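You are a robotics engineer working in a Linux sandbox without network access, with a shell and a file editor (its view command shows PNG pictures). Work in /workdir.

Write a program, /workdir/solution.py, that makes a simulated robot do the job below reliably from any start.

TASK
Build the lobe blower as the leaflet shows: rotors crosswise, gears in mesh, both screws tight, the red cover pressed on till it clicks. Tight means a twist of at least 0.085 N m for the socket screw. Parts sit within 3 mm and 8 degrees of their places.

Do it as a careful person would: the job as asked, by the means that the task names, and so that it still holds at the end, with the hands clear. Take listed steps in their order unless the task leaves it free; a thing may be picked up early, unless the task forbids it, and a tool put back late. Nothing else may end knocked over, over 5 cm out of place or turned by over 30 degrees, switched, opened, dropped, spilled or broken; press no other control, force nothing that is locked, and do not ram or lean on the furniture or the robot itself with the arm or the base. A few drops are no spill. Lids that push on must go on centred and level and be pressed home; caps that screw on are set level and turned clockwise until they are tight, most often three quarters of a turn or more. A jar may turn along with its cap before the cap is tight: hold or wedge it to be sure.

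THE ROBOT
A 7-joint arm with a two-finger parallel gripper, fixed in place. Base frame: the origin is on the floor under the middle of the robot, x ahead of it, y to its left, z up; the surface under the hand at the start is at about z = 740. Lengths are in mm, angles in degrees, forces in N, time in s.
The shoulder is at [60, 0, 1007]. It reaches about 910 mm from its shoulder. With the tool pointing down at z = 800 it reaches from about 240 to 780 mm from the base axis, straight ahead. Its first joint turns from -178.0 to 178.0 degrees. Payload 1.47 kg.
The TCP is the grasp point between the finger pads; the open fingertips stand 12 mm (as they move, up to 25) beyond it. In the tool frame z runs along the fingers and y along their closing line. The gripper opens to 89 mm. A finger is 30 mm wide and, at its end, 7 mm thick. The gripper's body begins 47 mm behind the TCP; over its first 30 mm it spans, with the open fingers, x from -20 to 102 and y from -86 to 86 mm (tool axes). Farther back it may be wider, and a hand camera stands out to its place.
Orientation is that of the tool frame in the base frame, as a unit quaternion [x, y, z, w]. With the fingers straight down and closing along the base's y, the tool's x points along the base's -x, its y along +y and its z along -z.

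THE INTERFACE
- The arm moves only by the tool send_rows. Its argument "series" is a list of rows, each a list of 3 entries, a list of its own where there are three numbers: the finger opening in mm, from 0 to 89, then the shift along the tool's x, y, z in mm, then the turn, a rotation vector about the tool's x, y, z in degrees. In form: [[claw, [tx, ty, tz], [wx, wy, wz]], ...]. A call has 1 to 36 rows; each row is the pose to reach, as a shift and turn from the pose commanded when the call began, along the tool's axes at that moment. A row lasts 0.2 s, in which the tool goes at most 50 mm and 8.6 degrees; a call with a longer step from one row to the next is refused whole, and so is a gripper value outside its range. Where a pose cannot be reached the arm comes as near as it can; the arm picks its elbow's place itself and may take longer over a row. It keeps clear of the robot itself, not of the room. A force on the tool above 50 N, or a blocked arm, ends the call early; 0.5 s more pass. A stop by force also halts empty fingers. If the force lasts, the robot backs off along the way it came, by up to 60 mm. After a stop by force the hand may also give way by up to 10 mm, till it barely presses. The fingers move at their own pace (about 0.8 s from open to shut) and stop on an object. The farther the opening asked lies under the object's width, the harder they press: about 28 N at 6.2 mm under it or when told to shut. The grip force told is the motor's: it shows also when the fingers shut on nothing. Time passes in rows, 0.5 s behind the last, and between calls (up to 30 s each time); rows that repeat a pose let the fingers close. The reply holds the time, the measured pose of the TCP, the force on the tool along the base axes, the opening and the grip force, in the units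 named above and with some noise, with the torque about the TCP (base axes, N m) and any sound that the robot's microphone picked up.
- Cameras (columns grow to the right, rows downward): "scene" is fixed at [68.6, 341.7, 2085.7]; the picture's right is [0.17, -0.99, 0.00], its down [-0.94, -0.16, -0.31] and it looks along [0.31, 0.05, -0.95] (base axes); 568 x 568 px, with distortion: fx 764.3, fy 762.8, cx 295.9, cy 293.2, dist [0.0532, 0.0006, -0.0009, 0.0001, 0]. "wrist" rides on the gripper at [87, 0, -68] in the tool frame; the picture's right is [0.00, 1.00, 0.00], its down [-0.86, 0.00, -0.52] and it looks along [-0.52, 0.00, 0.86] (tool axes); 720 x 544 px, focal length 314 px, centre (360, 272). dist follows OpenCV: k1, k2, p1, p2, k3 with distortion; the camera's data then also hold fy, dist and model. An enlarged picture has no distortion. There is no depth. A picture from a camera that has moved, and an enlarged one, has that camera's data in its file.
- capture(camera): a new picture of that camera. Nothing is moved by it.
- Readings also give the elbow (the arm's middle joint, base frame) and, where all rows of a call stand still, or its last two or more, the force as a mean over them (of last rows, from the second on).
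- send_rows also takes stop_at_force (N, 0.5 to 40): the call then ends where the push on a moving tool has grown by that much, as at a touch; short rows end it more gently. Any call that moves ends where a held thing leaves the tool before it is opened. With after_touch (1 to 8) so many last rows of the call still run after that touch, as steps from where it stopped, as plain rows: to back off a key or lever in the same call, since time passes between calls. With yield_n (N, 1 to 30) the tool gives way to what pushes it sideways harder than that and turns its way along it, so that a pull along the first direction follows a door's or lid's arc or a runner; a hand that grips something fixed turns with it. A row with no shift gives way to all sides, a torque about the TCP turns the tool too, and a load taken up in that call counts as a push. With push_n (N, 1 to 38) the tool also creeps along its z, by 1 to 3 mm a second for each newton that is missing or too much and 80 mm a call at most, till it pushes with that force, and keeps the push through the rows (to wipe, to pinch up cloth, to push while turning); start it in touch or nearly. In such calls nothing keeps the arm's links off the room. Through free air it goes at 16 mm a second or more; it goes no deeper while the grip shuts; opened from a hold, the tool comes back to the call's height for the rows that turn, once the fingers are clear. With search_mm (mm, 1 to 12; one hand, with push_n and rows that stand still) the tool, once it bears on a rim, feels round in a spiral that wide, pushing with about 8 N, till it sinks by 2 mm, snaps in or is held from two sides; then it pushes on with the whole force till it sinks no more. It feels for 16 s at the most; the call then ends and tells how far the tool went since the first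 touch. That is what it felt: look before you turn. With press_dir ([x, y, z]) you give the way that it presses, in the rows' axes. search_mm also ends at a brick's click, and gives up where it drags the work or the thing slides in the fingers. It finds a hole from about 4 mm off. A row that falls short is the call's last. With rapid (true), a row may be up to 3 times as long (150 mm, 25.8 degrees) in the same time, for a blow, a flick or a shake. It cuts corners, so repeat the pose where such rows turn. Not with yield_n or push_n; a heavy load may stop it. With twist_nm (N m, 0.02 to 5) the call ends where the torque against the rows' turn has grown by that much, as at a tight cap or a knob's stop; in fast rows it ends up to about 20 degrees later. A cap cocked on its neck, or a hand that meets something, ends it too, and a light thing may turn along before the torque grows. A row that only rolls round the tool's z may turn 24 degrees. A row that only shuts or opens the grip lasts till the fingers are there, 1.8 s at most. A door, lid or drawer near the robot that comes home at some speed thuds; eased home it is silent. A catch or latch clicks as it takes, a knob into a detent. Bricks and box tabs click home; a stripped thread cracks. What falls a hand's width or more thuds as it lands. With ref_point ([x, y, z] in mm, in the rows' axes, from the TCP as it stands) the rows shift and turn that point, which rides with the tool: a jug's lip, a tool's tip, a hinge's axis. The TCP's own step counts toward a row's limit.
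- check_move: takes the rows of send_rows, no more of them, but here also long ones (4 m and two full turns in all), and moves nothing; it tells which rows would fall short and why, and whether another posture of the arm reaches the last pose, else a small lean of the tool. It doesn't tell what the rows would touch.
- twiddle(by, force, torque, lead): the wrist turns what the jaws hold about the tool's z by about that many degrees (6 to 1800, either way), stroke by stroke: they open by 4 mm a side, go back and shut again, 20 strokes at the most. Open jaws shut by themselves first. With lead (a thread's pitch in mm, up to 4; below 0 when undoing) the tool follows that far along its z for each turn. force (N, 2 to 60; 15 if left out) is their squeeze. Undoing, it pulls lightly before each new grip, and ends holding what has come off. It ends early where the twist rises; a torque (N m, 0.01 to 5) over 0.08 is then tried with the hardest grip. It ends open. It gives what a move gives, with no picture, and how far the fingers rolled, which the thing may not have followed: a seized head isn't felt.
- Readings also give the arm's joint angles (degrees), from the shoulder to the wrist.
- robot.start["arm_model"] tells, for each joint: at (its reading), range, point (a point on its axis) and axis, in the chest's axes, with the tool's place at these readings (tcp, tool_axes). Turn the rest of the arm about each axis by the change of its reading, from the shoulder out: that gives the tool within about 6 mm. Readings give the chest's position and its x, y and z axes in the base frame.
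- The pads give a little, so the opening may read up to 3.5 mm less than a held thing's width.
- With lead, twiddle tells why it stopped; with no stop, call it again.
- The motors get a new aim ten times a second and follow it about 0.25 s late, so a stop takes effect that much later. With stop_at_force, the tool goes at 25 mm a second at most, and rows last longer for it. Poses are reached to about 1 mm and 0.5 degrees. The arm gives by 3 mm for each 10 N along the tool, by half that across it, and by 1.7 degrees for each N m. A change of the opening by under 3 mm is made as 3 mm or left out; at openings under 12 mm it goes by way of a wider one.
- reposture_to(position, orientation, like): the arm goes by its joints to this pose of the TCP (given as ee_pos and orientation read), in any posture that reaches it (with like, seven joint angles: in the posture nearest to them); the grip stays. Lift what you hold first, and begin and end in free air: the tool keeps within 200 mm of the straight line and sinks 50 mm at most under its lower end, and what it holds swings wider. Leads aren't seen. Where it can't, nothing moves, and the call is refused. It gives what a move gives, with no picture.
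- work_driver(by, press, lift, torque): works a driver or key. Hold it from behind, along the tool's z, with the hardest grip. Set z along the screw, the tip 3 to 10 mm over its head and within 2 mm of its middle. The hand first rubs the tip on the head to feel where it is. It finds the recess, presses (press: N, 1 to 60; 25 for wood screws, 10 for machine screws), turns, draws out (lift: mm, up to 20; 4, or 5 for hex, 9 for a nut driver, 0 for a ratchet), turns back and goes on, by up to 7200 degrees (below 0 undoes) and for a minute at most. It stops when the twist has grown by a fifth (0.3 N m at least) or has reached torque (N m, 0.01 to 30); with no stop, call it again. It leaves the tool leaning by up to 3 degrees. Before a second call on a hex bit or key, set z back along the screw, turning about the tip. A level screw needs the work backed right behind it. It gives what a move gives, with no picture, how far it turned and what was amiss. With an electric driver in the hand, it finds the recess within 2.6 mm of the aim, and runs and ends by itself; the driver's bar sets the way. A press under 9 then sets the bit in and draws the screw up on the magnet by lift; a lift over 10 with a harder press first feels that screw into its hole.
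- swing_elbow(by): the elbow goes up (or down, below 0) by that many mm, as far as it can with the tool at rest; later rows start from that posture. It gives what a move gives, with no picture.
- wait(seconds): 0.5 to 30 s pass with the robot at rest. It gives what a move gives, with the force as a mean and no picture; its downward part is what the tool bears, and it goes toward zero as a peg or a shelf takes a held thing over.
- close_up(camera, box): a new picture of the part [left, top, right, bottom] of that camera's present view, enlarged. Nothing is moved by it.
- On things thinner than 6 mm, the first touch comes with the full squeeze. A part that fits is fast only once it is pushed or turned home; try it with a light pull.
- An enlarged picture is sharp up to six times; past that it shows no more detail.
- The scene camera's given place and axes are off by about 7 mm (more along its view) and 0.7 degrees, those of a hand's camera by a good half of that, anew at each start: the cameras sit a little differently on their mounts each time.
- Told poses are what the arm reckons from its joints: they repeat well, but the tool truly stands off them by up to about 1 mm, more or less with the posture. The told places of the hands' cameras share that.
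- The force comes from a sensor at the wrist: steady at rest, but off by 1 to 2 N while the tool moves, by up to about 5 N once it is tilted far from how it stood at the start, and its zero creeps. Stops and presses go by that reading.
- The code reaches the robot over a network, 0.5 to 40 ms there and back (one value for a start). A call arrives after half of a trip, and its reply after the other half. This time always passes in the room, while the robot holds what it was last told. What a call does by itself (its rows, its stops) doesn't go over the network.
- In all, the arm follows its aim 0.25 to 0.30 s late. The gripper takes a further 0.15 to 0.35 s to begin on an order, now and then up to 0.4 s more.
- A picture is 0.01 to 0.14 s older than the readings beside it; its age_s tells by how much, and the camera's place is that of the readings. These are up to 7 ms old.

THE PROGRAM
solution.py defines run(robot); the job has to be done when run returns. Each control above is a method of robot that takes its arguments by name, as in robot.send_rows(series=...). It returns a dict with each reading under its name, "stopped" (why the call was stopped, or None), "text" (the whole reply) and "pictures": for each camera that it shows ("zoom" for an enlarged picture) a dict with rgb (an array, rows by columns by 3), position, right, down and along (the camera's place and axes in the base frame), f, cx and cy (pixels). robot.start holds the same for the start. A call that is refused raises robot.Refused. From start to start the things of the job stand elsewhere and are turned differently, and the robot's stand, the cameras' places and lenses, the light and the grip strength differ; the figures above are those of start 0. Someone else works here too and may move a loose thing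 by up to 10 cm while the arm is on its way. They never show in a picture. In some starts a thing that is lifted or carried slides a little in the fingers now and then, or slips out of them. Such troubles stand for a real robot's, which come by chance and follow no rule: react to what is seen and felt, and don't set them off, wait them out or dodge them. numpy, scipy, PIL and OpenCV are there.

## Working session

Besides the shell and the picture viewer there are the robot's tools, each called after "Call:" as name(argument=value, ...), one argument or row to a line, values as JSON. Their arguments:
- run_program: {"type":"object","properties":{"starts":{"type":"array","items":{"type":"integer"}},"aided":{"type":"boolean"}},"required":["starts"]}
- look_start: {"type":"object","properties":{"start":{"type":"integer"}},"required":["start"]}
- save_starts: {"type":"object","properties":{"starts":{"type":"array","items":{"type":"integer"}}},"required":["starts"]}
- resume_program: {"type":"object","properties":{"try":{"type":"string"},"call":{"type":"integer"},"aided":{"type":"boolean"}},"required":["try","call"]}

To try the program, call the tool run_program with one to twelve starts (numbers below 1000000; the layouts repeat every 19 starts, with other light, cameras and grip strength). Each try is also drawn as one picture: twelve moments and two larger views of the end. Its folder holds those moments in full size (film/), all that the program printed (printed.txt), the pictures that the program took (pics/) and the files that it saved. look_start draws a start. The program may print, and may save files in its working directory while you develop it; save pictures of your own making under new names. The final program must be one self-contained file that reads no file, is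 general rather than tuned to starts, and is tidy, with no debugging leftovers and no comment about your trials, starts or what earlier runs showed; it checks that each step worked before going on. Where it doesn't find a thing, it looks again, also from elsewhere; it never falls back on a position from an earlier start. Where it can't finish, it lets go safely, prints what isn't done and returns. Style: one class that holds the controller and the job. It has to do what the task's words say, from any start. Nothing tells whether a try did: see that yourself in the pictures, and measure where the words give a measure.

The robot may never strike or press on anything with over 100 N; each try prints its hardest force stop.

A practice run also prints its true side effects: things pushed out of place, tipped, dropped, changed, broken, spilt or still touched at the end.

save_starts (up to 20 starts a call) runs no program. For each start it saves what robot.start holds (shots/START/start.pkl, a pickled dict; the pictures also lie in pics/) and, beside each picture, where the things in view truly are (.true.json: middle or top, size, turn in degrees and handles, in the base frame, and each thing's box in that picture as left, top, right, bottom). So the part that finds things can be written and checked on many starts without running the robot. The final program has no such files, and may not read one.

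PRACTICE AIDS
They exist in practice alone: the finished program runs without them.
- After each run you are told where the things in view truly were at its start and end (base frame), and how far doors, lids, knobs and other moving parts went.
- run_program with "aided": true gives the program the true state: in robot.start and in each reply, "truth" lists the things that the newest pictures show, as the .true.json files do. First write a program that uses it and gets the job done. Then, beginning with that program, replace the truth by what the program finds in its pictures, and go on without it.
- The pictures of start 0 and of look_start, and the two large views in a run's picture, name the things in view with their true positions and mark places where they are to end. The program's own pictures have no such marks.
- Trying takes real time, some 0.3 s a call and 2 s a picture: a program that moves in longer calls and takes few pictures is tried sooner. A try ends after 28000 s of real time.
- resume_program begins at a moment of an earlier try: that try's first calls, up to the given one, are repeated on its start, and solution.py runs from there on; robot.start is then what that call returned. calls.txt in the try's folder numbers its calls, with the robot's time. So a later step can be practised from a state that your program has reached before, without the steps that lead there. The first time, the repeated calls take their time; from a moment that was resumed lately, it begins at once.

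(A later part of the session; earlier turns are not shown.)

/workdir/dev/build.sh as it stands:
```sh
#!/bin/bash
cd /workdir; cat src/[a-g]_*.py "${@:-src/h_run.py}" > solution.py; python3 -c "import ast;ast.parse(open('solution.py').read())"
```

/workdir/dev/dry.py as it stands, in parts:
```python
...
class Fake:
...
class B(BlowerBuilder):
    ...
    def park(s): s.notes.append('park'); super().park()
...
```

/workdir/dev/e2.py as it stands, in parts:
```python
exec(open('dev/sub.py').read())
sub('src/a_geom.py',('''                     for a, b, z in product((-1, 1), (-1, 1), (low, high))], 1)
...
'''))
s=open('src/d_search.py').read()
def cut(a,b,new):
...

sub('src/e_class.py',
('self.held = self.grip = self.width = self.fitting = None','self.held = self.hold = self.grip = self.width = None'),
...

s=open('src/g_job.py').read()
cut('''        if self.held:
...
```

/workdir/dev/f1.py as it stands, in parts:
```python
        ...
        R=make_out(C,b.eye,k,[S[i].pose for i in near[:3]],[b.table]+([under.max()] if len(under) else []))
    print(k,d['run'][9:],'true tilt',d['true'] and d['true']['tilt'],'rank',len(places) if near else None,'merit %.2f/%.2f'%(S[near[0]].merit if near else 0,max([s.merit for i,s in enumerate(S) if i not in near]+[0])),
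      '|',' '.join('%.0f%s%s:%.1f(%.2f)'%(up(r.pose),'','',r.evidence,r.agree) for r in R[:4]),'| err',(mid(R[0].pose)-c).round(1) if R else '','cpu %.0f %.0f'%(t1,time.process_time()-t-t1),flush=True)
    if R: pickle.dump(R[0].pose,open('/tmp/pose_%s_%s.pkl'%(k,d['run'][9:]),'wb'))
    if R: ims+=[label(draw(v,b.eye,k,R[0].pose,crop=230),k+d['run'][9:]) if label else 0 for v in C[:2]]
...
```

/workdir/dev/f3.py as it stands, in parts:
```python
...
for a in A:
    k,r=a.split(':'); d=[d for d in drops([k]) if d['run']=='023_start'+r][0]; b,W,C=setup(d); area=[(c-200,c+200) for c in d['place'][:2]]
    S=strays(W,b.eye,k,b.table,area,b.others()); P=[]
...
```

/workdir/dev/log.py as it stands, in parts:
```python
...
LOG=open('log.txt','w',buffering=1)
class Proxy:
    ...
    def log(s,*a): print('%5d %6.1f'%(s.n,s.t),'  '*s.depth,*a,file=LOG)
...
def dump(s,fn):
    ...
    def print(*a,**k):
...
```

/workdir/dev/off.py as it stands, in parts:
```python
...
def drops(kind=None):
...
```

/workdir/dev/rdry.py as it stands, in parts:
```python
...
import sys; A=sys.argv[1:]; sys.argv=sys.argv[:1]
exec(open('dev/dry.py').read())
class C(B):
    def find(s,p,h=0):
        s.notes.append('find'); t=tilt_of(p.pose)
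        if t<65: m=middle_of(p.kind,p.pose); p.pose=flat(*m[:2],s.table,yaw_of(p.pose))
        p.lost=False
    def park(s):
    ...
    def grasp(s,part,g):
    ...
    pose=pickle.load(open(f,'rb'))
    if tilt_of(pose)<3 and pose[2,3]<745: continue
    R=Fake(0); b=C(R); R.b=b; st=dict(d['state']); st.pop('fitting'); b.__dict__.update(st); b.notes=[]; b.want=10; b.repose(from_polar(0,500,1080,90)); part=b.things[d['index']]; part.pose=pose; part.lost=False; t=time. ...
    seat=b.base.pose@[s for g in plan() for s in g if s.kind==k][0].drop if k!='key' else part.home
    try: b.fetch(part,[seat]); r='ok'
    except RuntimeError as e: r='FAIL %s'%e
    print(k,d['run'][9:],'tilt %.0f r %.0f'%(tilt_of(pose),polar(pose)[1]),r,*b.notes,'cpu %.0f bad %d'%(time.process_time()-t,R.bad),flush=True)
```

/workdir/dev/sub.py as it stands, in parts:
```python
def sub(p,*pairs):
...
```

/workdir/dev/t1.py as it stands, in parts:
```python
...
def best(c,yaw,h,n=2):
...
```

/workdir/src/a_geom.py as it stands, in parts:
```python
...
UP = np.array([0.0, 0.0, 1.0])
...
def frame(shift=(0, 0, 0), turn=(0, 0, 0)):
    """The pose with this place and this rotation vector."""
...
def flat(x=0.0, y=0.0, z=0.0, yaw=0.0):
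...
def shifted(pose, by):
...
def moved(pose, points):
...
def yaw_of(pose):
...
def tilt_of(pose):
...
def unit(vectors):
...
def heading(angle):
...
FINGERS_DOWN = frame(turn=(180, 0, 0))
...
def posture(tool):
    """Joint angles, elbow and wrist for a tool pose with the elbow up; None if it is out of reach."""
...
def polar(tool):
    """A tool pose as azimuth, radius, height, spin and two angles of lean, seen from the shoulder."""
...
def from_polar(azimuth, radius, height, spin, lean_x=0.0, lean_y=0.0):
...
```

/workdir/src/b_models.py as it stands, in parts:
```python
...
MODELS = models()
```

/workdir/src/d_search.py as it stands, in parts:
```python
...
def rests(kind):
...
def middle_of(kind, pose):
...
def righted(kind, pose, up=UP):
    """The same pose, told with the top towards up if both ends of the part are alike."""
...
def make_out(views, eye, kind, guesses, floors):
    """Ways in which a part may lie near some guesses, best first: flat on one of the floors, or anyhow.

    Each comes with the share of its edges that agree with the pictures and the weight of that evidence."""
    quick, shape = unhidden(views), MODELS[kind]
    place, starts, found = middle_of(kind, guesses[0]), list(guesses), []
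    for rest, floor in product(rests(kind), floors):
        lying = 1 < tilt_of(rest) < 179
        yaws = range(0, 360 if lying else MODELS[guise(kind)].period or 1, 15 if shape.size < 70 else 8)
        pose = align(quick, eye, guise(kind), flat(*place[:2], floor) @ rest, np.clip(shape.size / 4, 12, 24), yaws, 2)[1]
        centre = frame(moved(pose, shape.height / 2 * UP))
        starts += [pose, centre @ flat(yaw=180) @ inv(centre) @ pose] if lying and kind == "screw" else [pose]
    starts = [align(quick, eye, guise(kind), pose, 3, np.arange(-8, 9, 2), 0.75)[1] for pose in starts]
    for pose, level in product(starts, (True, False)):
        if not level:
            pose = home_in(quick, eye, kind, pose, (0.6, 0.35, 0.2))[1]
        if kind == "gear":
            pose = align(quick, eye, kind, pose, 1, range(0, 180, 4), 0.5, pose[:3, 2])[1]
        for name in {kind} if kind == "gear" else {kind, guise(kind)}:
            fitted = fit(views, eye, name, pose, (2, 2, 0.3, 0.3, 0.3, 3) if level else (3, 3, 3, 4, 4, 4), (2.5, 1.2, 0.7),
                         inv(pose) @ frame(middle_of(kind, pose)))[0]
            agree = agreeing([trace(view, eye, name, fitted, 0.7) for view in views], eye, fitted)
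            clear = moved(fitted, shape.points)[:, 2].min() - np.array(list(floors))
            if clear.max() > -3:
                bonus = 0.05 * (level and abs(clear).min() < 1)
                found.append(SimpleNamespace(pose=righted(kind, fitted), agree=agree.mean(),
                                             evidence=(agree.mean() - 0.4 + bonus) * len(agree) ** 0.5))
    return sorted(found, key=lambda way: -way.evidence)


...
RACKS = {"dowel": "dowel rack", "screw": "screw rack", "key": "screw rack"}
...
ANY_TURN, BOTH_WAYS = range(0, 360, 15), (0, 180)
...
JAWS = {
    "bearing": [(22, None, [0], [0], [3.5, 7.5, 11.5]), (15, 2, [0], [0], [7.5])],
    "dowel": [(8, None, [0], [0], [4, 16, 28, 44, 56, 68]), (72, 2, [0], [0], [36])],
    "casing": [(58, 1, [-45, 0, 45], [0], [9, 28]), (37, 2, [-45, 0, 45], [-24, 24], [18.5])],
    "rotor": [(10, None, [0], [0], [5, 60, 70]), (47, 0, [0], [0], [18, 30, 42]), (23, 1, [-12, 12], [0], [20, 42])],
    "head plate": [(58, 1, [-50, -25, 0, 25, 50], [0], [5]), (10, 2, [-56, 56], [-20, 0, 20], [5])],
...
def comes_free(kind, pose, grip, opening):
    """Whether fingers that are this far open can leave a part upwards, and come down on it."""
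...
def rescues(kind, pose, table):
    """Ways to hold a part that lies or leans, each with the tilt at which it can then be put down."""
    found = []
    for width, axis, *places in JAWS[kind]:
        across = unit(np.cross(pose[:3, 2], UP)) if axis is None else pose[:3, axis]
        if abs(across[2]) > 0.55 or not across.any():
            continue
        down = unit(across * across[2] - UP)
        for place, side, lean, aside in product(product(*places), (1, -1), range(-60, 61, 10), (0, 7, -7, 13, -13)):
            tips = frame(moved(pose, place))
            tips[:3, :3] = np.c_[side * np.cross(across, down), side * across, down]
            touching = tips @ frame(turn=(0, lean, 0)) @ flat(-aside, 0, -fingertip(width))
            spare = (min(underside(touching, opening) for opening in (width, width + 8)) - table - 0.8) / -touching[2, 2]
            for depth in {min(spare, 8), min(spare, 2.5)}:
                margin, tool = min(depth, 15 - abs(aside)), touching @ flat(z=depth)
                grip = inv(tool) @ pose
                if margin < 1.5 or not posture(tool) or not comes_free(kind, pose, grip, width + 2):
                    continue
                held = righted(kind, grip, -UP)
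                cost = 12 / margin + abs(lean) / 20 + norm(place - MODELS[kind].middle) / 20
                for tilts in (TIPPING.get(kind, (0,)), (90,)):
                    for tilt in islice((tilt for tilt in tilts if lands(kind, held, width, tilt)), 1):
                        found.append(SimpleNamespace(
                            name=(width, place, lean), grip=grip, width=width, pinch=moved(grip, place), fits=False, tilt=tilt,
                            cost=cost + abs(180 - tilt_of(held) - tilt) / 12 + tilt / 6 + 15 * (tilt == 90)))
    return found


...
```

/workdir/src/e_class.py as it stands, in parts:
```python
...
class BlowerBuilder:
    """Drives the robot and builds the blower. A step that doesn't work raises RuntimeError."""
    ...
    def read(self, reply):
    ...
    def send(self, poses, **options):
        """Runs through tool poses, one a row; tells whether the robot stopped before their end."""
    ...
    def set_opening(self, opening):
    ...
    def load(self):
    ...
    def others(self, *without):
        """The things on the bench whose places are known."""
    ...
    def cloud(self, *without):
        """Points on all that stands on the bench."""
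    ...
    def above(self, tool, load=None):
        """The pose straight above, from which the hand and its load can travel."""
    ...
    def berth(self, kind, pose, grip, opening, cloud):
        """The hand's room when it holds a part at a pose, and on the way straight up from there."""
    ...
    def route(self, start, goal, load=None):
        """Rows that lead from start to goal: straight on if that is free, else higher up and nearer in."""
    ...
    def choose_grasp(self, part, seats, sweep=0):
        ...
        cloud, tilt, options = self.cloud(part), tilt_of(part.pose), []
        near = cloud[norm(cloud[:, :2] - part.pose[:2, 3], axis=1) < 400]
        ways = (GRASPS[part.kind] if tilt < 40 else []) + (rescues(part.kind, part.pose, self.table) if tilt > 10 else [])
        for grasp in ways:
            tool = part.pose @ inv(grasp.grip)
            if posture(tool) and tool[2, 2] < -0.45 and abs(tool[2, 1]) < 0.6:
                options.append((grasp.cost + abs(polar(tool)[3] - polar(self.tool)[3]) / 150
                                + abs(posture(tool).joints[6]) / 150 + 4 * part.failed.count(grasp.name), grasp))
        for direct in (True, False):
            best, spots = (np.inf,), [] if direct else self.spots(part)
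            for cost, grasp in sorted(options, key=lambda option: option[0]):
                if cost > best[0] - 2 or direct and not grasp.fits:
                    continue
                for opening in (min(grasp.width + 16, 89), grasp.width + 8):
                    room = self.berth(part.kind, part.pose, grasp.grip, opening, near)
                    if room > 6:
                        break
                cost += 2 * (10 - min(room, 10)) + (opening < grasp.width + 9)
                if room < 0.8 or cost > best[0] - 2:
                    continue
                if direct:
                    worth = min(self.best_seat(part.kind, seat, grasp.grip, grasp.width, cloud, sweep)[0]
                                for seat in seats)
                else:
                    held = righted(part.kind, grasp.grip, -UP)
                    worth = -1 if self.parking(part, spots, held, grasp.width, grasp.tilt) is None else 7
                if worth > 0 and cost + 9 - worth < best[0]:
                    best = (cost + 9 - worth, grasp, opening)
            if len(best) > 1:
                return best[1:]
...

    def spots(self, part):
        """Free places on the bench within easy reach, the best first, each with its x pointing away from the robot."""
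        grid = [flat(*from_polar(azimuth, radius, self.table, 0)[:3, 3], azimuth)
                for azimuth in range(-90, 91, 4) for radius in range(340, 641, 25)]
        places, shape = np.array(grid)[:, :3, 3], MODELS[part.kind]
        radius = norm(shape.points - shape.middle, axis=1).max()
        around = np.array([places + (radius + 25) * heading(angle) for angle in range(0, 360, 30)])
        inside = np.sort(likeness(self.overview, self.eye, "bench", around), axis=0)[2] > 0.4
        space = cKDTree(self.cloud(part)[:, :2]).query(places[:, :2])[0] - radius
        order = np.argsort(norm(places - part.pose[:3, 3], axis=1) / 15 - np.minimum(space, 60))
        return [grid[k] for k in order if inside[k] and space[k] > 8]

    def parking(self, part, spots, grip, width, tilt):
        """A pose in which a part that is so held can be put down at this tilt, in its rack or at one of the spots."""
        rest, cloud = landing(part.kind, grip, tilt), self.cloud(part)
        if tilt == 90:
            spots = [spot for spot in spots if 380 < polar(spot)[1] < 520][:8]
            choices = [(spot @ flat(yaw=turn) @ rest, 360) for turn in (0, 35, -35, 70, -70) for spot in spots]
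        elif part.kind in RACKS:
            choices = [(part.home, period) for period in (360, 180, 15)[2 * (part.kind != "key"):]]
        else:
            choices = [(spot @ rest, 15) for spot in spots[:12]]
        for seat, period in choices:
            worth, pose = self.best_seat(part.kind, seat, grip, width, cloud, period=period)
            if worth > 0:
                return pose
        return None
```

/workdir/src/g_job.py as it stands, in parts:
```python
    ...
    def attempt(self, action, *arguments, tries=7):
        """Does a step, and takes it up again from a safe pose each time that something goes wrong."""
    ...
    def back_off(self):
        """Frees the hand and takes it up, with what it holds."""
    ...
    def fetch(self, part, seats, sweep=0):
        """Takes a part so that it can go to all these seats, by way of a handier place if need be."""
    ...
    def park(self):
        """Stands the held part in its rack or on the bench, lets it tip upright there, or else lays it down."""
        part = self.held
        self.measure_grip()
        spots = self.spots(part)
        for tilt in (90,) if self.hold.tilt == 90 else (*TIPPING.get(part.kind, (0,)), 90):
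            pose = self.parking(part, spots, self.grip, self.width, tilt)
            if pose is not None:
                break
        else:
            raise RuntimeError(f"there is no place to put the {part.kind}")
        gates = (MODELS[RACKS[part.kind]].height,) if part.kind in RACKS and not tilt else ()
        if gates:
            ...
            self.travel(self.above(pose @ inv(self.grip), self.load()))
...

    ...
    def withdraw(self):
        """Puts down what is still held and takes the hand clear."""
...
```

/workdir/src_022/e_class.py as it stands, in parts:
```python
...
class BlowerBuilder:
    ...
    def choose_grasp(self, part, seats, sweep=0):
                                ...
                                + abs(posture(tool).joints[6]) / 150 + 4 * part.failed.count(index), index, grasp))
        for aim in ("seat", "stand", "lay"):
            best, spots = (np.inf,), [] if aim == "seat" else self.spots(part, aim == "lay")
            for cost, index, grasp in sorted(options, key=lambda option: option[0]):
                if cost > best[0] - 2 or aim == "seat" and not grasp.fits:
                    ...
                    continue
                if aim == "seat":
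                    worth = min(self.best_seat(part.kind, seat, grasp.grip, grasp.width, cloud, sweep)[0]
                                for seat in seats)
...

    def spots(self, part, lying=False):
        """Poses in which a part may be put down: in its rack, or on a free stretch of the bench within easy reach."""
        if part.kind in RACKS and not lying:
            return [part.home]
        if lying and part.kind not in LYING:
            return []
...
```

```bash
cd /workdir; cat /tmp/bash_jobs.1000/1949abf41353/stdout | sed 's/true tilt //; s/merit //' | cut -c1-125; grep -h -v -e ^screw -e ^key -e ^dowel /tmp/a.txt /tmp/b.txt | awk '{print $1,$2,$5,$7,$11}' | grep -v " 0 0:" | tr '\n' ';'; rm /tmp/pose_key_0.pkl /tmp/pose_key_2.pkl; (timeout 500 python3 dev/rdry.py screw bearing gear > /tmp/a.txt 2>&1 &  timeout 500 python3 dev/rdry.py dowel rotor  > /tmp/b.txt 2>&1; wait); echo; sort /tmp/a.txt /tmp/b.txt
```

```text
dowel 0 90 rank 0 0.73/0.48 | 90:5.6(0.70) 90:4.8(0.65) 90:4.2(0.66) 89:4.2(0.66) | err [ 0.5 -0.2 -0.2] cpu 7 6
dowel 12 90 rank 0 0.67/0.43 | 90:7.7(0.82) 90:6.9(0.83) 90:6.9(0.82) 90:6.9(0.82) | err [ 0.4  0.2 -0.7] cpu 7 6
dowel 13 90 rank 0 0.70/0.38 | 90:8.7(0.89) 90:8.7(0.89) 90:8.2(0.91) 90:8.1(0.90) | err [-0.6  0.8  0.3] cpu 7 5
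dowel 2 111 rank 0 0.38/0.30 | 69:8.3(0.89) 69:8.3(0.89) 69:7.9(0.86) 69:7.9(0.86) | err [ 0.4  0.4 -0.3] cpu 6 9
dowel 3 0 rank None 0.00/0.30 |  | err  cpu 7 0
dowel 4 90 rank 0 0.78/0.33 | 90:3.1(0.56) 90:2.9(0.55) 90:2.9(0.58) 90:2.9(0.58) | err [-0.6 -0.4 -0.6] cpu 7 6
dowel 5 90 rank 0 0.78/0.44 | 90:5.9(0.72) 88:5.6(0.75) 82:3.9(0.59) 85:2.9(0.53) | err [ 0.3 -0.5 -0.8] cpu 8 6
dowel 7 69 rank 0 0.60/0.44 | 69:8.6(0.86) 69:7.8(0.86) 69:7.4(0.86) 90:5.5(0.78) | err [-0.1  0.  -0.4] cpu 7 6
dowel 8 90 rank 0 0.78/0.39 | 90:7.8(0.83) 90:7.5(0.86) 90:7.5(0.86) 90:7.5(0.86) | err [-0.4  0.1 -0.5] cpu 7 6
key 0 None rank 6 0.03/0.33 | 71:-0.3(0.38) 9:-3.0(0.21) 70:-3.1(0.14) 91:-3.2(0.21) | err [-12.3   7.9  52.2] cpu 26 20
key 1 None rank 0 0.29/0.05 | 90:9.2(0.72) 90:9.2(0.72) 90:8.3(0.73) 90:8.3(0.73) | err [11.2 -6.5 -5.6] cpu 11 21
key 12 None rank 0 0.42/0.24 | 90:6.9(0.69) 90:6.8(0.68) 90:6.8(0.68) 90:6.8(0.68) | err [-5.9 -2.2 -4.3] cpu 12 21
key 13 None rank 0 0.45/0.26 | 90:6.2(0.65) 91:5.5(0.66) 91:5.5(0.66) 89:2.1(0.48) | err [-3.  19.7 -5.7] cpu 13 20
key 2 None rank 3 0.07/0.30 | 0:-3.9(0.14) 0:-5.0(0.08) 2:-5.6(0.07) 70:-5.6(0.11) | err [  0.8  -3.8 105. ] cpu 8 37
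key 3 None rank 0 0.53/0.14 | 125:6.3(0.73) 125:6.3(0.73) 125:6.3(0.73) 125:6.2(0.72) | err [ 10.6 -20.    2. ] cpu 23 22
key 4 None rank 0 0.54/0.04 | 89:7.9(0.68) 89:7.9(0.68) 89:7.8(0.68) 89:6.8(0.69) | err [  8.3 -10.1  20.3] cpu 21 37
key 5 None rank 0 0.40/0.16 | 89:5.5(0.63) 89:5.5(0.63) 89:5.5(0.63) 89:5.5(0.63) | err [  4.9 -10.   -1.8] cpu 17 22
key 7 None rank 0 0.71/0.19 | 130:6.0(0.64) 130:5.9(0.64) 130:5.9(0.64) 88:1.6(0.48) | err [-7.6  2.9  1.9] cpu 13 21
key 8 None rank 0 0.44/0.22 | 88:8.4(0.70) 88:8.4(0.70) 89:7.3(0.71) 89:7.3(0.71) | err [-20.2  -6.9  -4.8] cpu 13 21
screw 0 87 rank 2 0.50/0.57 | 88:5.0(0.67) 87:4.9(0.66) 87:4.7(0.65) 88:4.5(0.65) | err [ 0.3 -0.1 -0.6] cpu 15 21
screw 12 87 rank 2 0.48/0.52 | 87:7.6(0.78) 88:7.2(0.83) 86:6.7(0.77) 86:6.6(0.77) | err [ 0.1 -0.3 -0.6] cpu 15 11
screw 13 87 rank 1 0.53/0.60 | 87:5.9(0.75) 87:5.5(0.78) 86:5.5(0.77) 87:5.3(0.70) | err [ 0.1  1.  -0.1] cpu 14 11
screw 2 87 rank 0 0.55/0.53 | 86:7.2(0.80) 88:7.2(0.83) 87:7.2(0.80) 87:7.1(0.79) | err [ 0.4  0.6 -0.5] cpu 14 11
screw 3 88 rank 0 0.52/0.52 | 87:5.0(0.62) 88:4.5(0.64) 86:4.2(0.63) 86:4.2(0.63) | err [ 0.1 -0.4 -0.8] cpu 13 18
screw 4 87 rank 0 0.68/0.23 | 88:6.5(0.79) 88:6.5(0.79) 86:6.3(0.75) 86:6.1(0.82) | err [ 0.3 -0.2 -0.8] cpu 14 20
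screw 5 87 rank 0 0.59/0.55 | 88:5.7(0.67) 88:5.6(0.66) 88:5.0(0.69) 88:5.0(0.69) | err [ 0.3 -0.7 -0.7] cpu 14 20
screw 7 87 rank 2 0.37/0.45 | 88:5.4(0.66) 87:5.3(0.70) 88:4.8(0.69) 87:4.3(0.70) | err [ 0.2  0.  -1. ] cpu 14 19
screw 8 87 rank 0 0.62/0.39 | 87:6.2(0.72) 87:5.4(0.73) 87:5.4(0.72) 87:5.4(0.72) | err [ 0.   0.6 -0.7] cpu 15 22
cover 0 23 0 23:8.0(0.95);head plate tilt rank |;bearing 1 90 None |;gear 1 0 0 1:11.5(0.92);gear 12 0 0 1:11.1(0.90);cover 12 90 0 91:9.4(0.97);head plate tilt rank |;bearing 13 90 0 90:5.2(0.86);head plate tilt rank |;cover 2 90 0 90:9.7(0.98);head plate tilt rank |;head plate tilt rank |;gear 3 180 0 180:10.5(0.96);bearing 3 0 1 0:9.8(0.86);cover 4 90 0 90:8.6(0.91);bearing 4 90 0 90:4.4(0.71);head plate tilt rank |;cover 5 90 0 90:9.9(0.99);head plate tilt rank |;gear 5 0 0 1:11.6(0.92);bearing 7 0 1 0:10.8(0.92);gear 7 10 0 10:10.3(0.91);head plate tilt rank |;bearing 8 0 3 0:10.2(0.89);gear 8 0 0 1:11.6(0.93);head plate tilt rank |;cover 8 0 0 1:8.3(0.88);casing 0 90 0 90:12.5(0.98);rotor 0 90 0 90:2.7(0.52);rotor 1 90 0 90:7.0(0.68);rotor 12 90 0 91:6.3(0.65);rotor 13 79 0 79:6.1(0.69);casing 13 8 0 8:15.6(0.98);rotor 2 90 0 91:7.9(0.71);casing 3 26 0 26:14.2(0.93);rotor 3 90 0 90:5.7(0.62);casing 4 90 0 90:12.2(0.95);rotor 4 90 0 90:8.2(0.71);casing 5 26 0 26:13.8(0.94);rotor 5 90 None |;rotor 7 90 0 91:7.3(0.70);rotor 8 90 0 90:6.8(0.67);
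bearing 13 tilt 90 r 756 ok (15, (0, 0, 7.5), 20)!90 c37 park(t90 lean0) find (22, (0, 0, 3.5), -10)!15 c11 park(t15 lean65) find (22, 0, 195, 0) cpu 3 bad 0
bearing 4 tilt 90 r 325 ok (22, (0, 0, 11.5), 0)!30 c12 park(t30 lean60) find (22, 0, 90, 0) cpu 2 bad 0
bearing 8 tilt 0 r 506 ok (22, 0, 45, 0) cpu 1 bad 0
dowel 0 tilt 90 r 542 ok (8, (0, 0, 44), -20)!0 c15 park(t0 lean70) (8, 0, 225, 0) cpu 1 bad 0
dowel 12 tilt 90 r 632 ok (8, (0, 0, 44), -20)!0 c15 park(t0 lean70) (8, 0, 270, 0) cpu 1 bad 0
dowel 13 tilt 90 r 708 ok (8, (0, 0, 44), -20)!0 c13 park(t0 lean70) (8, 0, 45, 0) cpu 1 bad 0
dowel 2 tilt 69 r 392 FAIL there is no way to take the dowel cpu 2 bad 0
dowel 4 tilt 90 r 394 ok (8, (0, 0, 44), -20)!0 c14 park(t0 lean70) (8, 0, 75, 0) cpu 1 bad 0
dowel 5 tilt 90 r 483 ok (8, (0, 0, 44), 0)!90 c36 park(t90 lean0) find (8, (0, 0, 28), -20)!0 c13 park(t0 lean70) (8, 0, 210, 0) cpu 2 bad 0
dowel 7 tilt 69 r 528 ok (8, (0, 0, 28), 40)!0 c11 park(t0 lean29) (8, 0, 120, 0) cpu 6 bad 0
dowel 8 tilt 90 r 605 ok (8, (0, 0, 56), -20)!0 c15 park(t0 lean70) (8, 0, 75, 0) cpu 1 bad 0
gear 0 tilt 0 r 496 ok (20, 0, 0, 0) cpu 0 bad 0
gear 3 tilt 180 r 443 ok (34, (0, 0, 4.5), -30)!90 c39 park(t90 lean60) find (34, (0, 0, 4.5), -20)!40 c12 park(t40 lean30) find (20, 0, 225, 0) cpu 3 bad 0
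gear 7 tilt 10 r 488 ok (20, 0, 330, 0) cpu 0 bad 0
rotor 0 tilt 90 r 503 FAIL the rotor couldn't be taken (10, (0, 0, 70), 0)!90 c38 park(t90 lean0) find (10, (0, 0, 60), 0)!90 c33 park(t90 lean0) find (10, (0, 0, 60), 0)!90 c33 park(t90 lean0) find (10, (0, 0, 60), 0)!90 c33 park(t90 lean0) find (10, (0, 0, 60), 0)!90 c33 park(t90 lean0) find (10, (0, 0, 60), 0)!90 c33 park(t90 lean0) find (10, (0, 0, 60), 0)!90 c33 park(t90 lean0) find (10, (0, 0, 60), 0)!90 c33 park(t90 lean0) find (10, (0, 0, 60), 0)!90 c33 park(t90 lean0) find (10, (0, 0, 60), 0)!90 c33 park(t90 lean0) find (10, (0, 0, 60), 0)!90 c33 park(t90 lean0) find (10, (0, 0, 60), 0)!90 c33 cpu 9 bad 0
rotor 1 tilt 90 r 594 ok (47, (0, 0, 42), 40)!0 c9 park(t0 lean50) (10, 0, 75, 0) cpu 5 bad 0
rotor 12 tilt 91 r 491 ok (47, (0, 0, 30), 50)!0 c12 park(t0 lean41) (10, 0, 75, 0) cpu 7 bad 0
rotor 13 tilt 79 r 581 ok (10, (0, 0, 5), 10)!90 c38 park(t90 lean1) find (10, (0, 0, 60), -30)!0 c9 park(t0 lean60) (10, 0, 135, 0) cpu 3 bad 0
rotor 2 tilt 91 r 462 ok (47, (0, 0, 42), 50)!0 c12 park(t0 lean41) (10, 0, 90, 0) cpu 5 bad 0
rotor 3 tilt 90 r 445 ok (47, (0, 0, 42), -20)!0 c9 park(t0 lean70) (10, 0, 180, 0) cpu 2 bad 0
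rotor 4 tilt 90 r 342 ok (47, (0, 0, 18), 50)!0 c11 park(t0 lean40) (10, 0, 75, 0) cpu 5 bad 0
rotor 7 tilt 91 r 632 ok (47, (0, 0, 42), 40)!0 c9 park(t0 lean51) (10, 0, 90, 0) cpu 4 bad 0
rotor 8 tilt 90 r 667 FAIL the rotor couldn't be taken (47, (0, 0, 30), 0)!90 c32 park(t90 lean0) find (47, (0, 0, 30), 0)!90 c32 park(t90 lean0) find (47, (0, 0, 30), 0)!90 c32 park(t90 lean0) find (47, (0, 0, 30), 0)!90 c32 park(t90 lean0) find (47, (0, 0, 30), 0)!90 c32 park(t90 lean0) find (47, (0, 0, 30), 0)!90 c32 park(t90 lean0) find (47, (0, 0, 30), 0)!90 c32 park(t90 lean0) find (47, (0, 0, 30), 0)!90 c32 park(t90 lean0) find (47, (0, 0, 30), 0)!90 c32 park(t90 lean0) find (47, (0, 0, 30), 0)!90 c32 park(t90 lean0) find (47, (0, 0, 30), 0)!90 c32 park(t90 lean0) find (47, (0, 0, 30), 0)!90 c32 cpu 20 bad 0
screw 0 tilt 88 r 576 FAIL there is no way to take the screw cpu 1 bad 0
screw 12 tilt 87 r 632 ok (6, (0, 0, 46), 0)!90 c35 park(t90 lean3) find (10, (0, 0, 58), -40)!0 c13 park(t0 lean50) (10, 0, 315, -7) cpu 3 bad 0
screw 13 tilt 87 r 651 ok (6, (0, 0, 16), 0)!90 c39 park(t90 lean3) find (10, (0, 0, 58), -20)!0 c14 park(t0 lean70) (10, 0, 180, -7) cpu 4 bad 0
screw 2 tilt 86 r 552 ok (10, (0, 0, 58), -20)!0 c14 park(t0 lean66) (10, 0, 285, 0) cpu 2 bad 0
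screw 3 tilt 87 r 598 ok (6, (0, 0, 16), 0)!90 c39 park(t90 lean3) find (10, (0, 0, 58), -40)!0 c13 park(t0 lean50) (10, 0, 270, 0) cpu 3 bad 0
screw 4 tilt 88 r 479 FAIL there is no way to take the screw cpu 1 bad 0
screw 5 tilt 88 r 564 FAIL the screw couldn't be taken (6, (0, 0, 16), 0)!90 c39 park(t90 lean2) find (6, (0, 0, 38), 0)!90 c33 park(t90 lean0) find (6, (0, 0, 38), 0)!90 c33 park(t90 lean0) find (6, (0, 0, 38), 0)!90 c33 park(t90 lean0) find (6, (0, 0, 38), 0)!90 c33 park(t90 lean0) find (6, (0, 0, 38), 0)!90 c33 park(t90 lean0) find (6, (0, 0, 38), 0)!90 c33 park(t90 lean0) find (6, (0, 0, 38), 0)!90 c33 park(t90 lean0) find (6, (0, 0, 38), 0)!90 c33 park(t90 lean0) find (6, (0, 0, 38), 0)!90 c33 park(t90 lean0) find (6, (0, 0, 38), 0)!90 c33 park(t90 lean0) find (6, (0, 0, 38), 0)!90 c33 cpu 11 bad 0
screw 7 tilt 88 r 527 FAIL there is no way to take the screw cpu 1 bad 0
screw 8 tilt 87 r 537 ok (10, (0, 0, 58), 0)!90 c37 park(t90 lean3) find (10, (0, 0, 58), -40)!0 c13 park(t0 lean50) (10, 0, 300, -7) cpu 3 bad 0
```

```bash
cd /workdir; cat > dev/r2.py <<'E'
import sys; A=sys.argv[1:]; sys.argv=sys.argv[:1]
exec(open('dev/dry.py').read())
for a in A:
    k,r=a.split(':'); d=[d for d in drops([k]) if d['run']=='023_start'+r][0]
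    pose=pickle.load(open('/tmp/pose_%s_%s.pkl'%(k,r),'rb')); R=Fake(0); b=B(R); R.b=b; st=dict(d['state']); b.__dict__.update(st); part=b.things[d['index']]; part.pose=pose
    G=rescues(k,pose,b.table); cl=b.cloud(part); best={}
    for g in G:
        for o in (8,4):
            v=b.berth(k,pose,g.grip,g.width+o,cl); key=(g.name[:2],o)
            if v>best.get(key,(-100,))[0]: best[key]=(round(v,1),g.name[2],g.tilt)
    print(a,len(G),'low %.1f'%(moved(pose,MODELS[k].points)[:,2].min()-b.table),' '.join('%s/%s/%s:%s'%(kk[0][0],kk[0][1][2],kk[1],v) for kk,v in best.items()).replace('np.float64',''))
E
python3 dev/r2.py screw:0 screw:4 screw:7 dowel:2
```

```text
screw:0 59 low -1.2 10/58/8:((-2.4), 0, 90) 10/58/4:((-2.4), 0, 90) 6/27/8:((-1.4), 0, 90) 6/27/4:((-0.4), 0, 90) 6/38/8:((-3.5), 10, 90) 6/38/4:((-2.4), 0, 90) 6/46/8:((-3.5), 20, 90) 6/46/4:((-2.4), 0, 90)
screw:4 148 low -0.8 10/58/8:((-2.8), 0, 90) 10/58/4:((-2.3), 0, 90) 6/16/8:((-3.2), 0, 90) 6/16/4:((-2.6), 0, 90) 6/27/8:((-3.1), 0, 90) 6/27/4:((-1.8), 0, 90) 6/38/8:((-3.2), -10, 90) 6/38/4:((-2.7), 0, 90) 6/46/8:((-3.0), 30, 90) 6/46/4:((-3.0), -20, 0)
screw:7 82 low -0.8 10/58/8:((-3.2), 10, 90) 10/58/4:((-2.5), 10, 90) 6/16/8:((-2.4), 0, 90) 6/16/4:((-1.0), 0, 90) 6/27/8:((-2.5), 0, 90) 6/27/4:((-2.7), 0, 90) 6/38/8:((-2.5), 0, 90) 6/38/4:((-2.8), 0, 90) 6/46/8:((-2.9), 0, 90) 6/46/4:((-3.2), 0, 90)
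dowel:2 209 low -1.2 8/4/8:((-2.8), 0, 90) 8/4/4:((-0.8), 0, 90) 8/16/8:((-3.1), 0, 90) 8/16/4:((-1.9), -10, 0) 8/28/8:((-2.5), 0, 90) 8/28/4:((-1.9), -20, 0) 8/44/8:((-2.0), -40, 0) 8/44/4:((-3.1), -40, 0) 8/56/8:((-2.3), -10, 0) 8/56/4:((-1.6), -50, 0) 8/68/8:((0.7), -50, 0) 8/68/4:((0.8), -50, 0)
```

```bash
cd /workdir; cat > dev/e3.py <<'E'
exec(open('dev/sub.py').read())
sub('src/d_search.py',
('''                found.append(SimpleNamespace(pose=righted(kind, fitted), agree=agree.mean(),
''','''                found.append(SimpleNamespace(pose=righted(kind, shifted(fitted, max(-clear.max(), 0) * UP)), agree=agree.mean(),
'''),
('''    for width, axis, *places in JAWS[kind]:
        across = unit(np.cross(pose[:3, 2], UP)) if axis is None else pose[:3, axis]
        if abs(across[2]) > 0.55 or not across.any():
            continue
        down = unit(across * across[2] - UP)
''','''    for (width, axis, *places), roll in product(JAWS[kind], (0, 25, -25)):
        across = moved(frame(turn=roll * pose[:3, 2]), unit(np.cross(pose[:3, 2], UP))) if axis is None else pose[:3, axis]
        if abs(across[2]) > 0.55 or not across.any() or roll and axis is not None:
            continue
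        across = unit(across * (1, 1, abs(across[2]) > 0.06))
        down = unit(across * across[2] - UP)
'''),
('''cost = 12 / margin + abs(lean) / 20 + norm''','''cost = 12 / margin + abs(lean) / 20 + abs(roll) / 8 + norm'''),
(''' / 12 + tilt / 6 + 15 * (tilt == 90)))''',''' / 12 + tilt / 6))'''),
('not comes_free(kind, pose, grip, width + 2)','not comes_free(kind, pose, grip, width + 3)'))
sub('src/e_class.py',
('''        for direct in (True, False):
            best, spots = (np.inf,), [] if direct else self.spots(part)
''','''        for aim in ("seat", "stand", "lay"):
            best, spots = (np.inf,), [] if aim == "seat" else self.spots(part, aim == "lay")
'''),
('''or direct and not grasp.fits:''','''or aim == "seat" and not grasp.fits or (aim == "lay") != (grasp.tilt == 90):'''),
('''                for opening in (min(grasp.width + 16, 89), grasp.width + 8):
                    room = self.berth(part.kind, part.pose, grasp.grip, opening, near)
                    if room > 6:
                        break
                cost += 2 * (10 - min(room, 10)) + (opening < grasp.width + 9)
''','''                for extra, enough in ((16, 6), (8, 0.8), (4, 0.8)):
                    opening = min(grasp.width + extra, 89)
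                    room = self.berth(part.kind, part.pose, grasp.grip, opening, near)
                    if room > enough or room < -90:
                        break
                cost += 2 * (10 - min(room, 10)) + (extra < 16) + 4 * (extra < 8)
'''),
('                if direct:\n','                if aim == "seat":\n'),
('''    def spots(self, part):
        """Free places on the bench within easy reach, the best first, each with its x pointing away from the robot."""
''','''    def spots(self, part, lying=False):
        """Free places on the bench within easy reach, the best first.

        Those for a lying part have room for the hand to come leaning in along their x and take it again."""
'''),
('for radius in range(340, 641, 25)]','for radius in (range(390, 591, 25) if lying else range(340, 641, 25))]'),
('''        space = cKDTree(self.cloud(part)[:, :2]).query(places[:, :2])[0] - radius
        order = np.argsort(norm(places - part.pose[:3, 3], axis=1) / 15 - np.minimum(space, 60))
        return [grid[k] for k in order if inside[k] and space[k] > 8]
''','''        cloud, distance = self.cloud(part), norm((places - part.pose[:3, 3])[:, :2], axis=1)
        space = cKDTree(cloud[:, :2]).query(places[:, :2])[0] - radius
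        spots = [grid[k] for k in np.argsort(distance / 15 - np.minimum(space, 60)) if inside[k] and space[k] > 8]
        if not lying:
            return spots[:12]
        hands = [flat(-radius / 2, 0, 12) @ frame(turn=(0, -35, 0)) @ flat(0, 0, 25, turn) @ FINGERS_DOWN for turn in BOTH_WAYS]
        spots = (spot @ flat(yaw=turn) for spot in spots[:80] for turn in (0, 50, -50))
        return list(islice((spot for spot in spots if any(self.room(spot @ tool, 70, cloud) > 12 for tool in hands)), 20))
'''),
('''            spots = [spot for spot in spots if 380 < polar(spot)[1] < 520][:8]
            choices = [(spot @ flat(yaw=turn) @ rest, 360) for turn in (0, 35, -35, 70, -70) for spot in spots]
''','''            choices = [(spot @ rest, 360) for spot in spots]
'''),('for spot in spots[:12]]','for spot in spots]'))
sub('src/g_job.py',('''        spots = self.spots(part)
''',''),('self.parking(part, spots, self.grip, self.width, tilt)','self.parking(part, self.spots(part, tilt == 90), self.grip, self.width, tilt)'))
s=open('dev/rdry.py').read()
s=s.replace("    if tilt_of(pose)<3","    pose=shifted(pose,max(d['state']['table']-moved(pose,MODELS[k].points)[:,2].min(),0)*UP)\n    if tilt_of(pose)<3")
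s=s.replace("*b.notes,","*b.notes[:7],").replace("    seat=b.base","    if k in RACKS: part.home=flat(*part.home[:3,3],yaw_of(part.home))\n    seat=b.base")
s=s.replace("s.notes.append('find'); t=","t=").replace("        p.lost=False","        elif p.kind in('rotor','key'): p.pose=flat(*middle_of(p.kind,p.pose)[:2],s.table,np.degrees(np.arctan2(p.pose[1,2],p.pose[0,2]))+90)@rests(p.kind)[1]\n        p.lost=False")
open('dev/rdry.py','w').write(s)
E
python3 dev/e3.py; (timeout 560 python3 dev/rdry.py screw bearing gear cover casing > /tmp/a.txt 2>&1 &  timeout 560 python3 dev/rdry.py dowel rotor key "head plate" > /tmp/b.txt 2>&1; wait); echo; sort /tmp/a.txt /tmp/b.txt | sed 's/(0, 0, /(/g; s/ bad 0//; s/, /,/g'
```

```text
bearing 13 tilt 90 r 756 ok (15,(7.5),20)!90 c22 park(t90 lean0) (22,(3.5),-10)!15 c11 park(t15 lean65) (22,0,105,0) cpu 3
bearing 4 tilt 90 r 325 ok (22,(11.5),-30)!15 c12 park(t15 lean45) (22,0,105,0) cpu 2
bearing 8 tilt 0 r 506 ok (22,0,45,0) cpu 1
casing 0 tilt 90 r 410 ok (37,(0,-24,18.5),0)!42 c14 park(t42 lean48) (58,0,0,0) cpu 7
casing 13 tilt 8 r 501 ok (58,0,0,0) cpu 0
casing 3 tilt 26 r 484 ok (58,0,0,0) cpu 4
casing 4 tilt 90 r 417 ok (37,(0,24,18.5),0)!42 c14 park(t42 lean48) (58,0,180,0) cpu 10
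casing 5 tilt 26 r 418 ok (58,0,0,0) cpu 7
cover 0 tilt 23 r 557 ok (46,0,0,0) cpu 4
cover 12 tilt 91 r 642 ok (38,(-10,19,19),0)!30 c13 park(t30 lean61) (46,0,180,0) cpu 6
cover 2 tilt 90 r 340 ok (78,(19),-40)!0 c8 park(t0 lean50) (46,0,0,0) cpu 6
cover 4 tilt 90 r 450 ok (78,(30),50)!0 c8 park(t0 lean40) (46,0,180,0) cpu 7
cover 5 tilt 90 r 317 ok (78,(30),-20)!0 c9 park(t0 lean70) (46,0,180,0) cpu 5
dowel 0 tilt 90 r 542 ok (8,(28),-20)!0 c13 park(t0 lean70) (8,0,75,0) cpu 2
dowel 12 tilt 90 r 632 ok (8,(28),-30)!0 c13 park(t0 lean60) (8,0,90,0) cpu 2
dowel 13 tilt 90 r 708 ok (8,(44),-30)!0 c13 park(t0 lean60) (8,0,30,0) cpu 2
dowel 2 tilt 69 r 392 ok (8,(68),-50)!0 c12 park(t0 lean19) (8,0,0,0) cpu 9
dowel 4 tilt 90 r 394 ok (8,(44),-30)!0 c13 park(t0 lean60) (8,0,15,0) cpu 2
dowel 5 tilt 90 r 483 ok (8,(28),-30)!0 c13 park(t0 lean60) (8,0,210,0) cpu 2
dowel 7 tilt 69 r 528 ok (8,(28),40)!0 c11 park(t0 lean29) (8,0,120,0) cpu 10
dowel 8 tilt 90 r 605 ok (8,(44),-40)!0 c13 park(t0 lean50) (8,0,120,0) cpu 2
gear 0 tilt 0 r 496 ok (20,0,0,0) cpu 0
gear 3 tilt 180 r 443 ok (34,(4.5),-30)!90 c24 park(t90 lean60) (34,(4.5),-40)!40 c11 park(t40 lean10) (20,0,210,0) cpu 4
gear 7 tilt 10 r 488 ok (20,0,330,0) cpu 0
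head plate 12 tilt 167 r 497 ok (58,(25,0,5),60)!60 c25 park(t60 lean61) (58,0,0,0) cpu 4
head plate 3 tilt 9 r 594 ok (58,0,0,0) cpu 0
head plate 4 tilt 31 r 336 ok (58,(50,0,5),-20)!20 c10 park(t20 lean4) (58,0,0,0) cpu 1
head plate 7 tilt 17 r 443 ok (58,0,0,0) cpu 6
head plate 8 tilt 9 r 527 ok (58,0,0,0) cpu 0
key 1 tilt 90 r 657 ok (5.5,(25),0)!90 c21 park(t90 lean0) (72,(105.5),-20)!0 c11 park(t0 lean68) (14,0,180,21) cpu 3
key 12 tilt 90 r 608 ok (72,(105.5),0)!90 c20 park(t90 lean0) (72,(105.5),-20)!0 c11 park(t0 lean68) (14,0,180,28) cpu 3
key 13 tilt 90 r 708 ok (72,(105.5),30)!90 c25 park(t90 lean30) (72,(105.5),-20)!0 c11 park(t0 lean68) (14,0,180,28) cpu 3
key 3 tilt 125 r 856 ok (5.5,(72),30)!90 c23 park(t90 lean5) (72,(105.5),20)!0 c11 park(t0 lean68) (14,0,0,28) cpu 4
key 4 tilt 89 r 507 ok (72,(105.5),-20)!0 c13 park(t0 lean69) (14,0,0,0) cpu 6
key 5 tilt 89 r 620 ok (5.5,(72),0)!90 c24 park(t90 lean1) (72,(105.5),20)!0 c11 park(t0 lean68) (14,0,0,0) cpu 7
key 7 tilt 130 r 582 ok (72,(105.5),0)!90 c24 park(t90 lean40) (72,(105.5),-20)!0 c11 park(t0 lean68) (14,0,0,0) cpu 5
key 8 tilt 88 r 703 ok (72,(105.5),-20)!90 c24 park(t90 lean18) (72,(105.5),20)!0 c12 park(t0 lean68) (14,0,0,21) cpu 4
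rotor 0 tilt 90 r 503 ok (10,(70),-30)!0 c16 park(t0 lean60) (10,0,255,0) cpu 3
rotor 1 tilt 90 r 594 ok (47,(42),40)!0 c8 park(t0 lean50) (10,0,75,0) cpu 5
rotor 12 tilt 91 r 491 ok (47,(30),50)!0 c12 park(t0 lean41) (10,0,75,0) cpu 8
rotor 13 tilt 79 r 581 ok (10,(70),-10)!0 c13 park(t0 lean69) (10,0,135,0) cpu 3
rotor 2 tilt 91 r 462 ok (47,(42),40)!0 c12 park(t0 lean51) (10,0,90,0) cpu 5
rotor 3 tilt 90 r 445 ok (47,(42),-20)!0 c9 park(t0 lean70) (10,0,195,0) cpu 3
rotor 4 tilt 90 r 342 ok (47,(18),50)!0 c11 park(t0 lean40) (10,0,75,0) cpu 6
rotor 7 tilt 91 r 632 ok (47,(42),40)!0 c9 park(t0 lean51) (10,0,90,0) cpu 5
rotor 8 tilt 90 r 667 ok (47,(30),0)!90 c17 park(t90 lean0) (47,(30),50)!0 c8 park(t0 lean40) (10,0,90,0) cpu 7
screw 0 tilt 88 r 576 ok (61,(30.5),0)!90 c20 park(t90 lean2) (6,(46),60)!0 c12 park(t0 lean30) (10,0,30,0) cpu 4
screw 12 tilt 87 r 632 ok (6,(38),0)!90 c19 park(t90 lean3) (10,(58),-40)!0 c13 park(t0 lean50) (10,0,315,-7) cpu 4
screw 13 tilt 87 r 651 ok (6,(16),0)!90 c22 park(t90 lean3) (10,(58),-40)!0 c13 park(t0 lean50) (10,0,315,-7) cpu 4
screw 2 tilt 86 r 552 ok (10,(58),-20)!0 c14 park(t0 lean66) (10,0,285,0) cpu 2
screw 3 tilt 87 r 598 ok (6,(16),0)!90 c22 park(t90 lean3) (10,(58),-40)!0 c13 park(t0 lean50) (10,0,270,0) cpu 5
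screw 4 tilt 88 r 479 FAIL there is no way to take the screw cpu 3
screw 5 tilt 88 r 564 ok (61,(30.5),0)!90 c21 park(t90 lean2) (10,(58),40)!0 c13 park(t0 lean50) (10,0,75,0) cpu 4
screw 7 tilt 88 r 527 ok (61,(30.5),0)!90 c21 park(t90 lean2) (6,(46),60)!0 c12 park(t0 lean30) (10,0,30,0) cpu 4
screw 8 tilt 87 r 537 ok (10,(58),0)!90 c22 park(t90 lean3) (10,(58),-40)!0 c13 park(t0 lean50) (10,0,300,-7) cpu 4
```

```bash
cd /workdir; cat > dev/x9.py <<'E'

def run(robot):
    s=BlowerBuilder(Proxy(robot)); R=s.robot; rng=np.random.default_rng(int(abs(robot.start['pictures']['wrist']['rgb'].astype(int).sum())))
    global print
    import builtins; _p=builtins.print
    def print(*a,**k):
        if k: return _p(*a,**k)
        R.log('PRINT',*a)
    try: s.attempt(s.survey)
    except Exception: traceback.print_exc(file=LOG); return
    kinds=list(rng.permutation(['key','rotor','screw','dowel','bearing']))+list(rng.permutation(['gear','cover','head plate','casing']))[:2]; out=[]
    try:
      for kind in kinds:
        if R.t>1500: break
        kind=str(kind); part=min((t for t in s.others() if t.kind==kind),key=lambda t:polar(t.pose)[1]+rng.uniform(0,150)); seats=[part.home if kind=='key' else flat(*from_polar(polar(part.pose)[0],520,800,0)[:3,3])]
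        try:
            s.attempt(s.fetch,part,seats)
            goal=s.above(shifted(s.tool,(s.base.pose[:3,3]-s.tool[:3,3])*(1,1,0)*rng.uniform(.05,.6)),s.load())
            lean=rng.choice([30,55,80]) if kind in('gear','cover','head plate','casing','bearing') else 0
            az,r,z=polar(goal)[:3]
            for _ in range(20):
                a=rng.uniform(0,360); g=from_polar(az,min(r,660),z,polar(goal)[3],*(lean*heading(a)[:2])); g=s.above(g,s.load()); route=s.route(s.tool,g,s.load()) if posture(g) else None
                if route: break
            if not route: route=[s.tool]*3
            s.send(route); s.held=None; s.set_opening(min(s.width+25,89.)); part.pose=flat(*s.tool[:2,3],s.table); part.lost=True; part.failed=[]
        except (RuntimeError,R.Refused) as e: R.log('SKIP',kind,e)
        t=R.t; R.log('DROP',kind,lean)
        try:
            s.back_off(); s.attempt(s.fetch,part,seats); s.attempt(lambda: (s.fetch(part,seats),s.park())); out.append('%s ok %.0f'%(kind,R.t-t))
        except (RuntimeError,R.Refused) as e:
            out.append('%s FAIL %s'%(kind,e)); s.withdraw()
        R.log('RESULT',out[-1])
    except Exception: traceback.print_exc(file=LOG); out.append('CRASH')
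    _p('; '.join(out)); R.log('END'); dump(s,'end.pkl')
E
dev/build.sh dev/log.py dev/x9.py; python3 dev/dry.py 0 9; cat dev/lg.sh
```

```text
L 0 The blower is built.
    bea7 bea21! park bea dow dow cas21 rot rot hea scr scr7 key21 park bea bea35! park bea gea gea cov sim 980 cpu 15 bad 0
L 9 The blower is built.
    bea bea dow dow cas rot rot hea scr scr key7 park bea bea gea gea cov sim 902 cpu 13 bad 0
#!/bin/bash
# usage: lg.sh run from to
awk -v a=$2 -v b=$3 '$1>=a && $1<=b' /workdir/runs/$1/log.txt | sed -e 's/stopped in row/row/; s/: the force on the tool changed by as much.*F \[/ guard F [/; s/  */ /g' | cut -c1-${4:-170}
```

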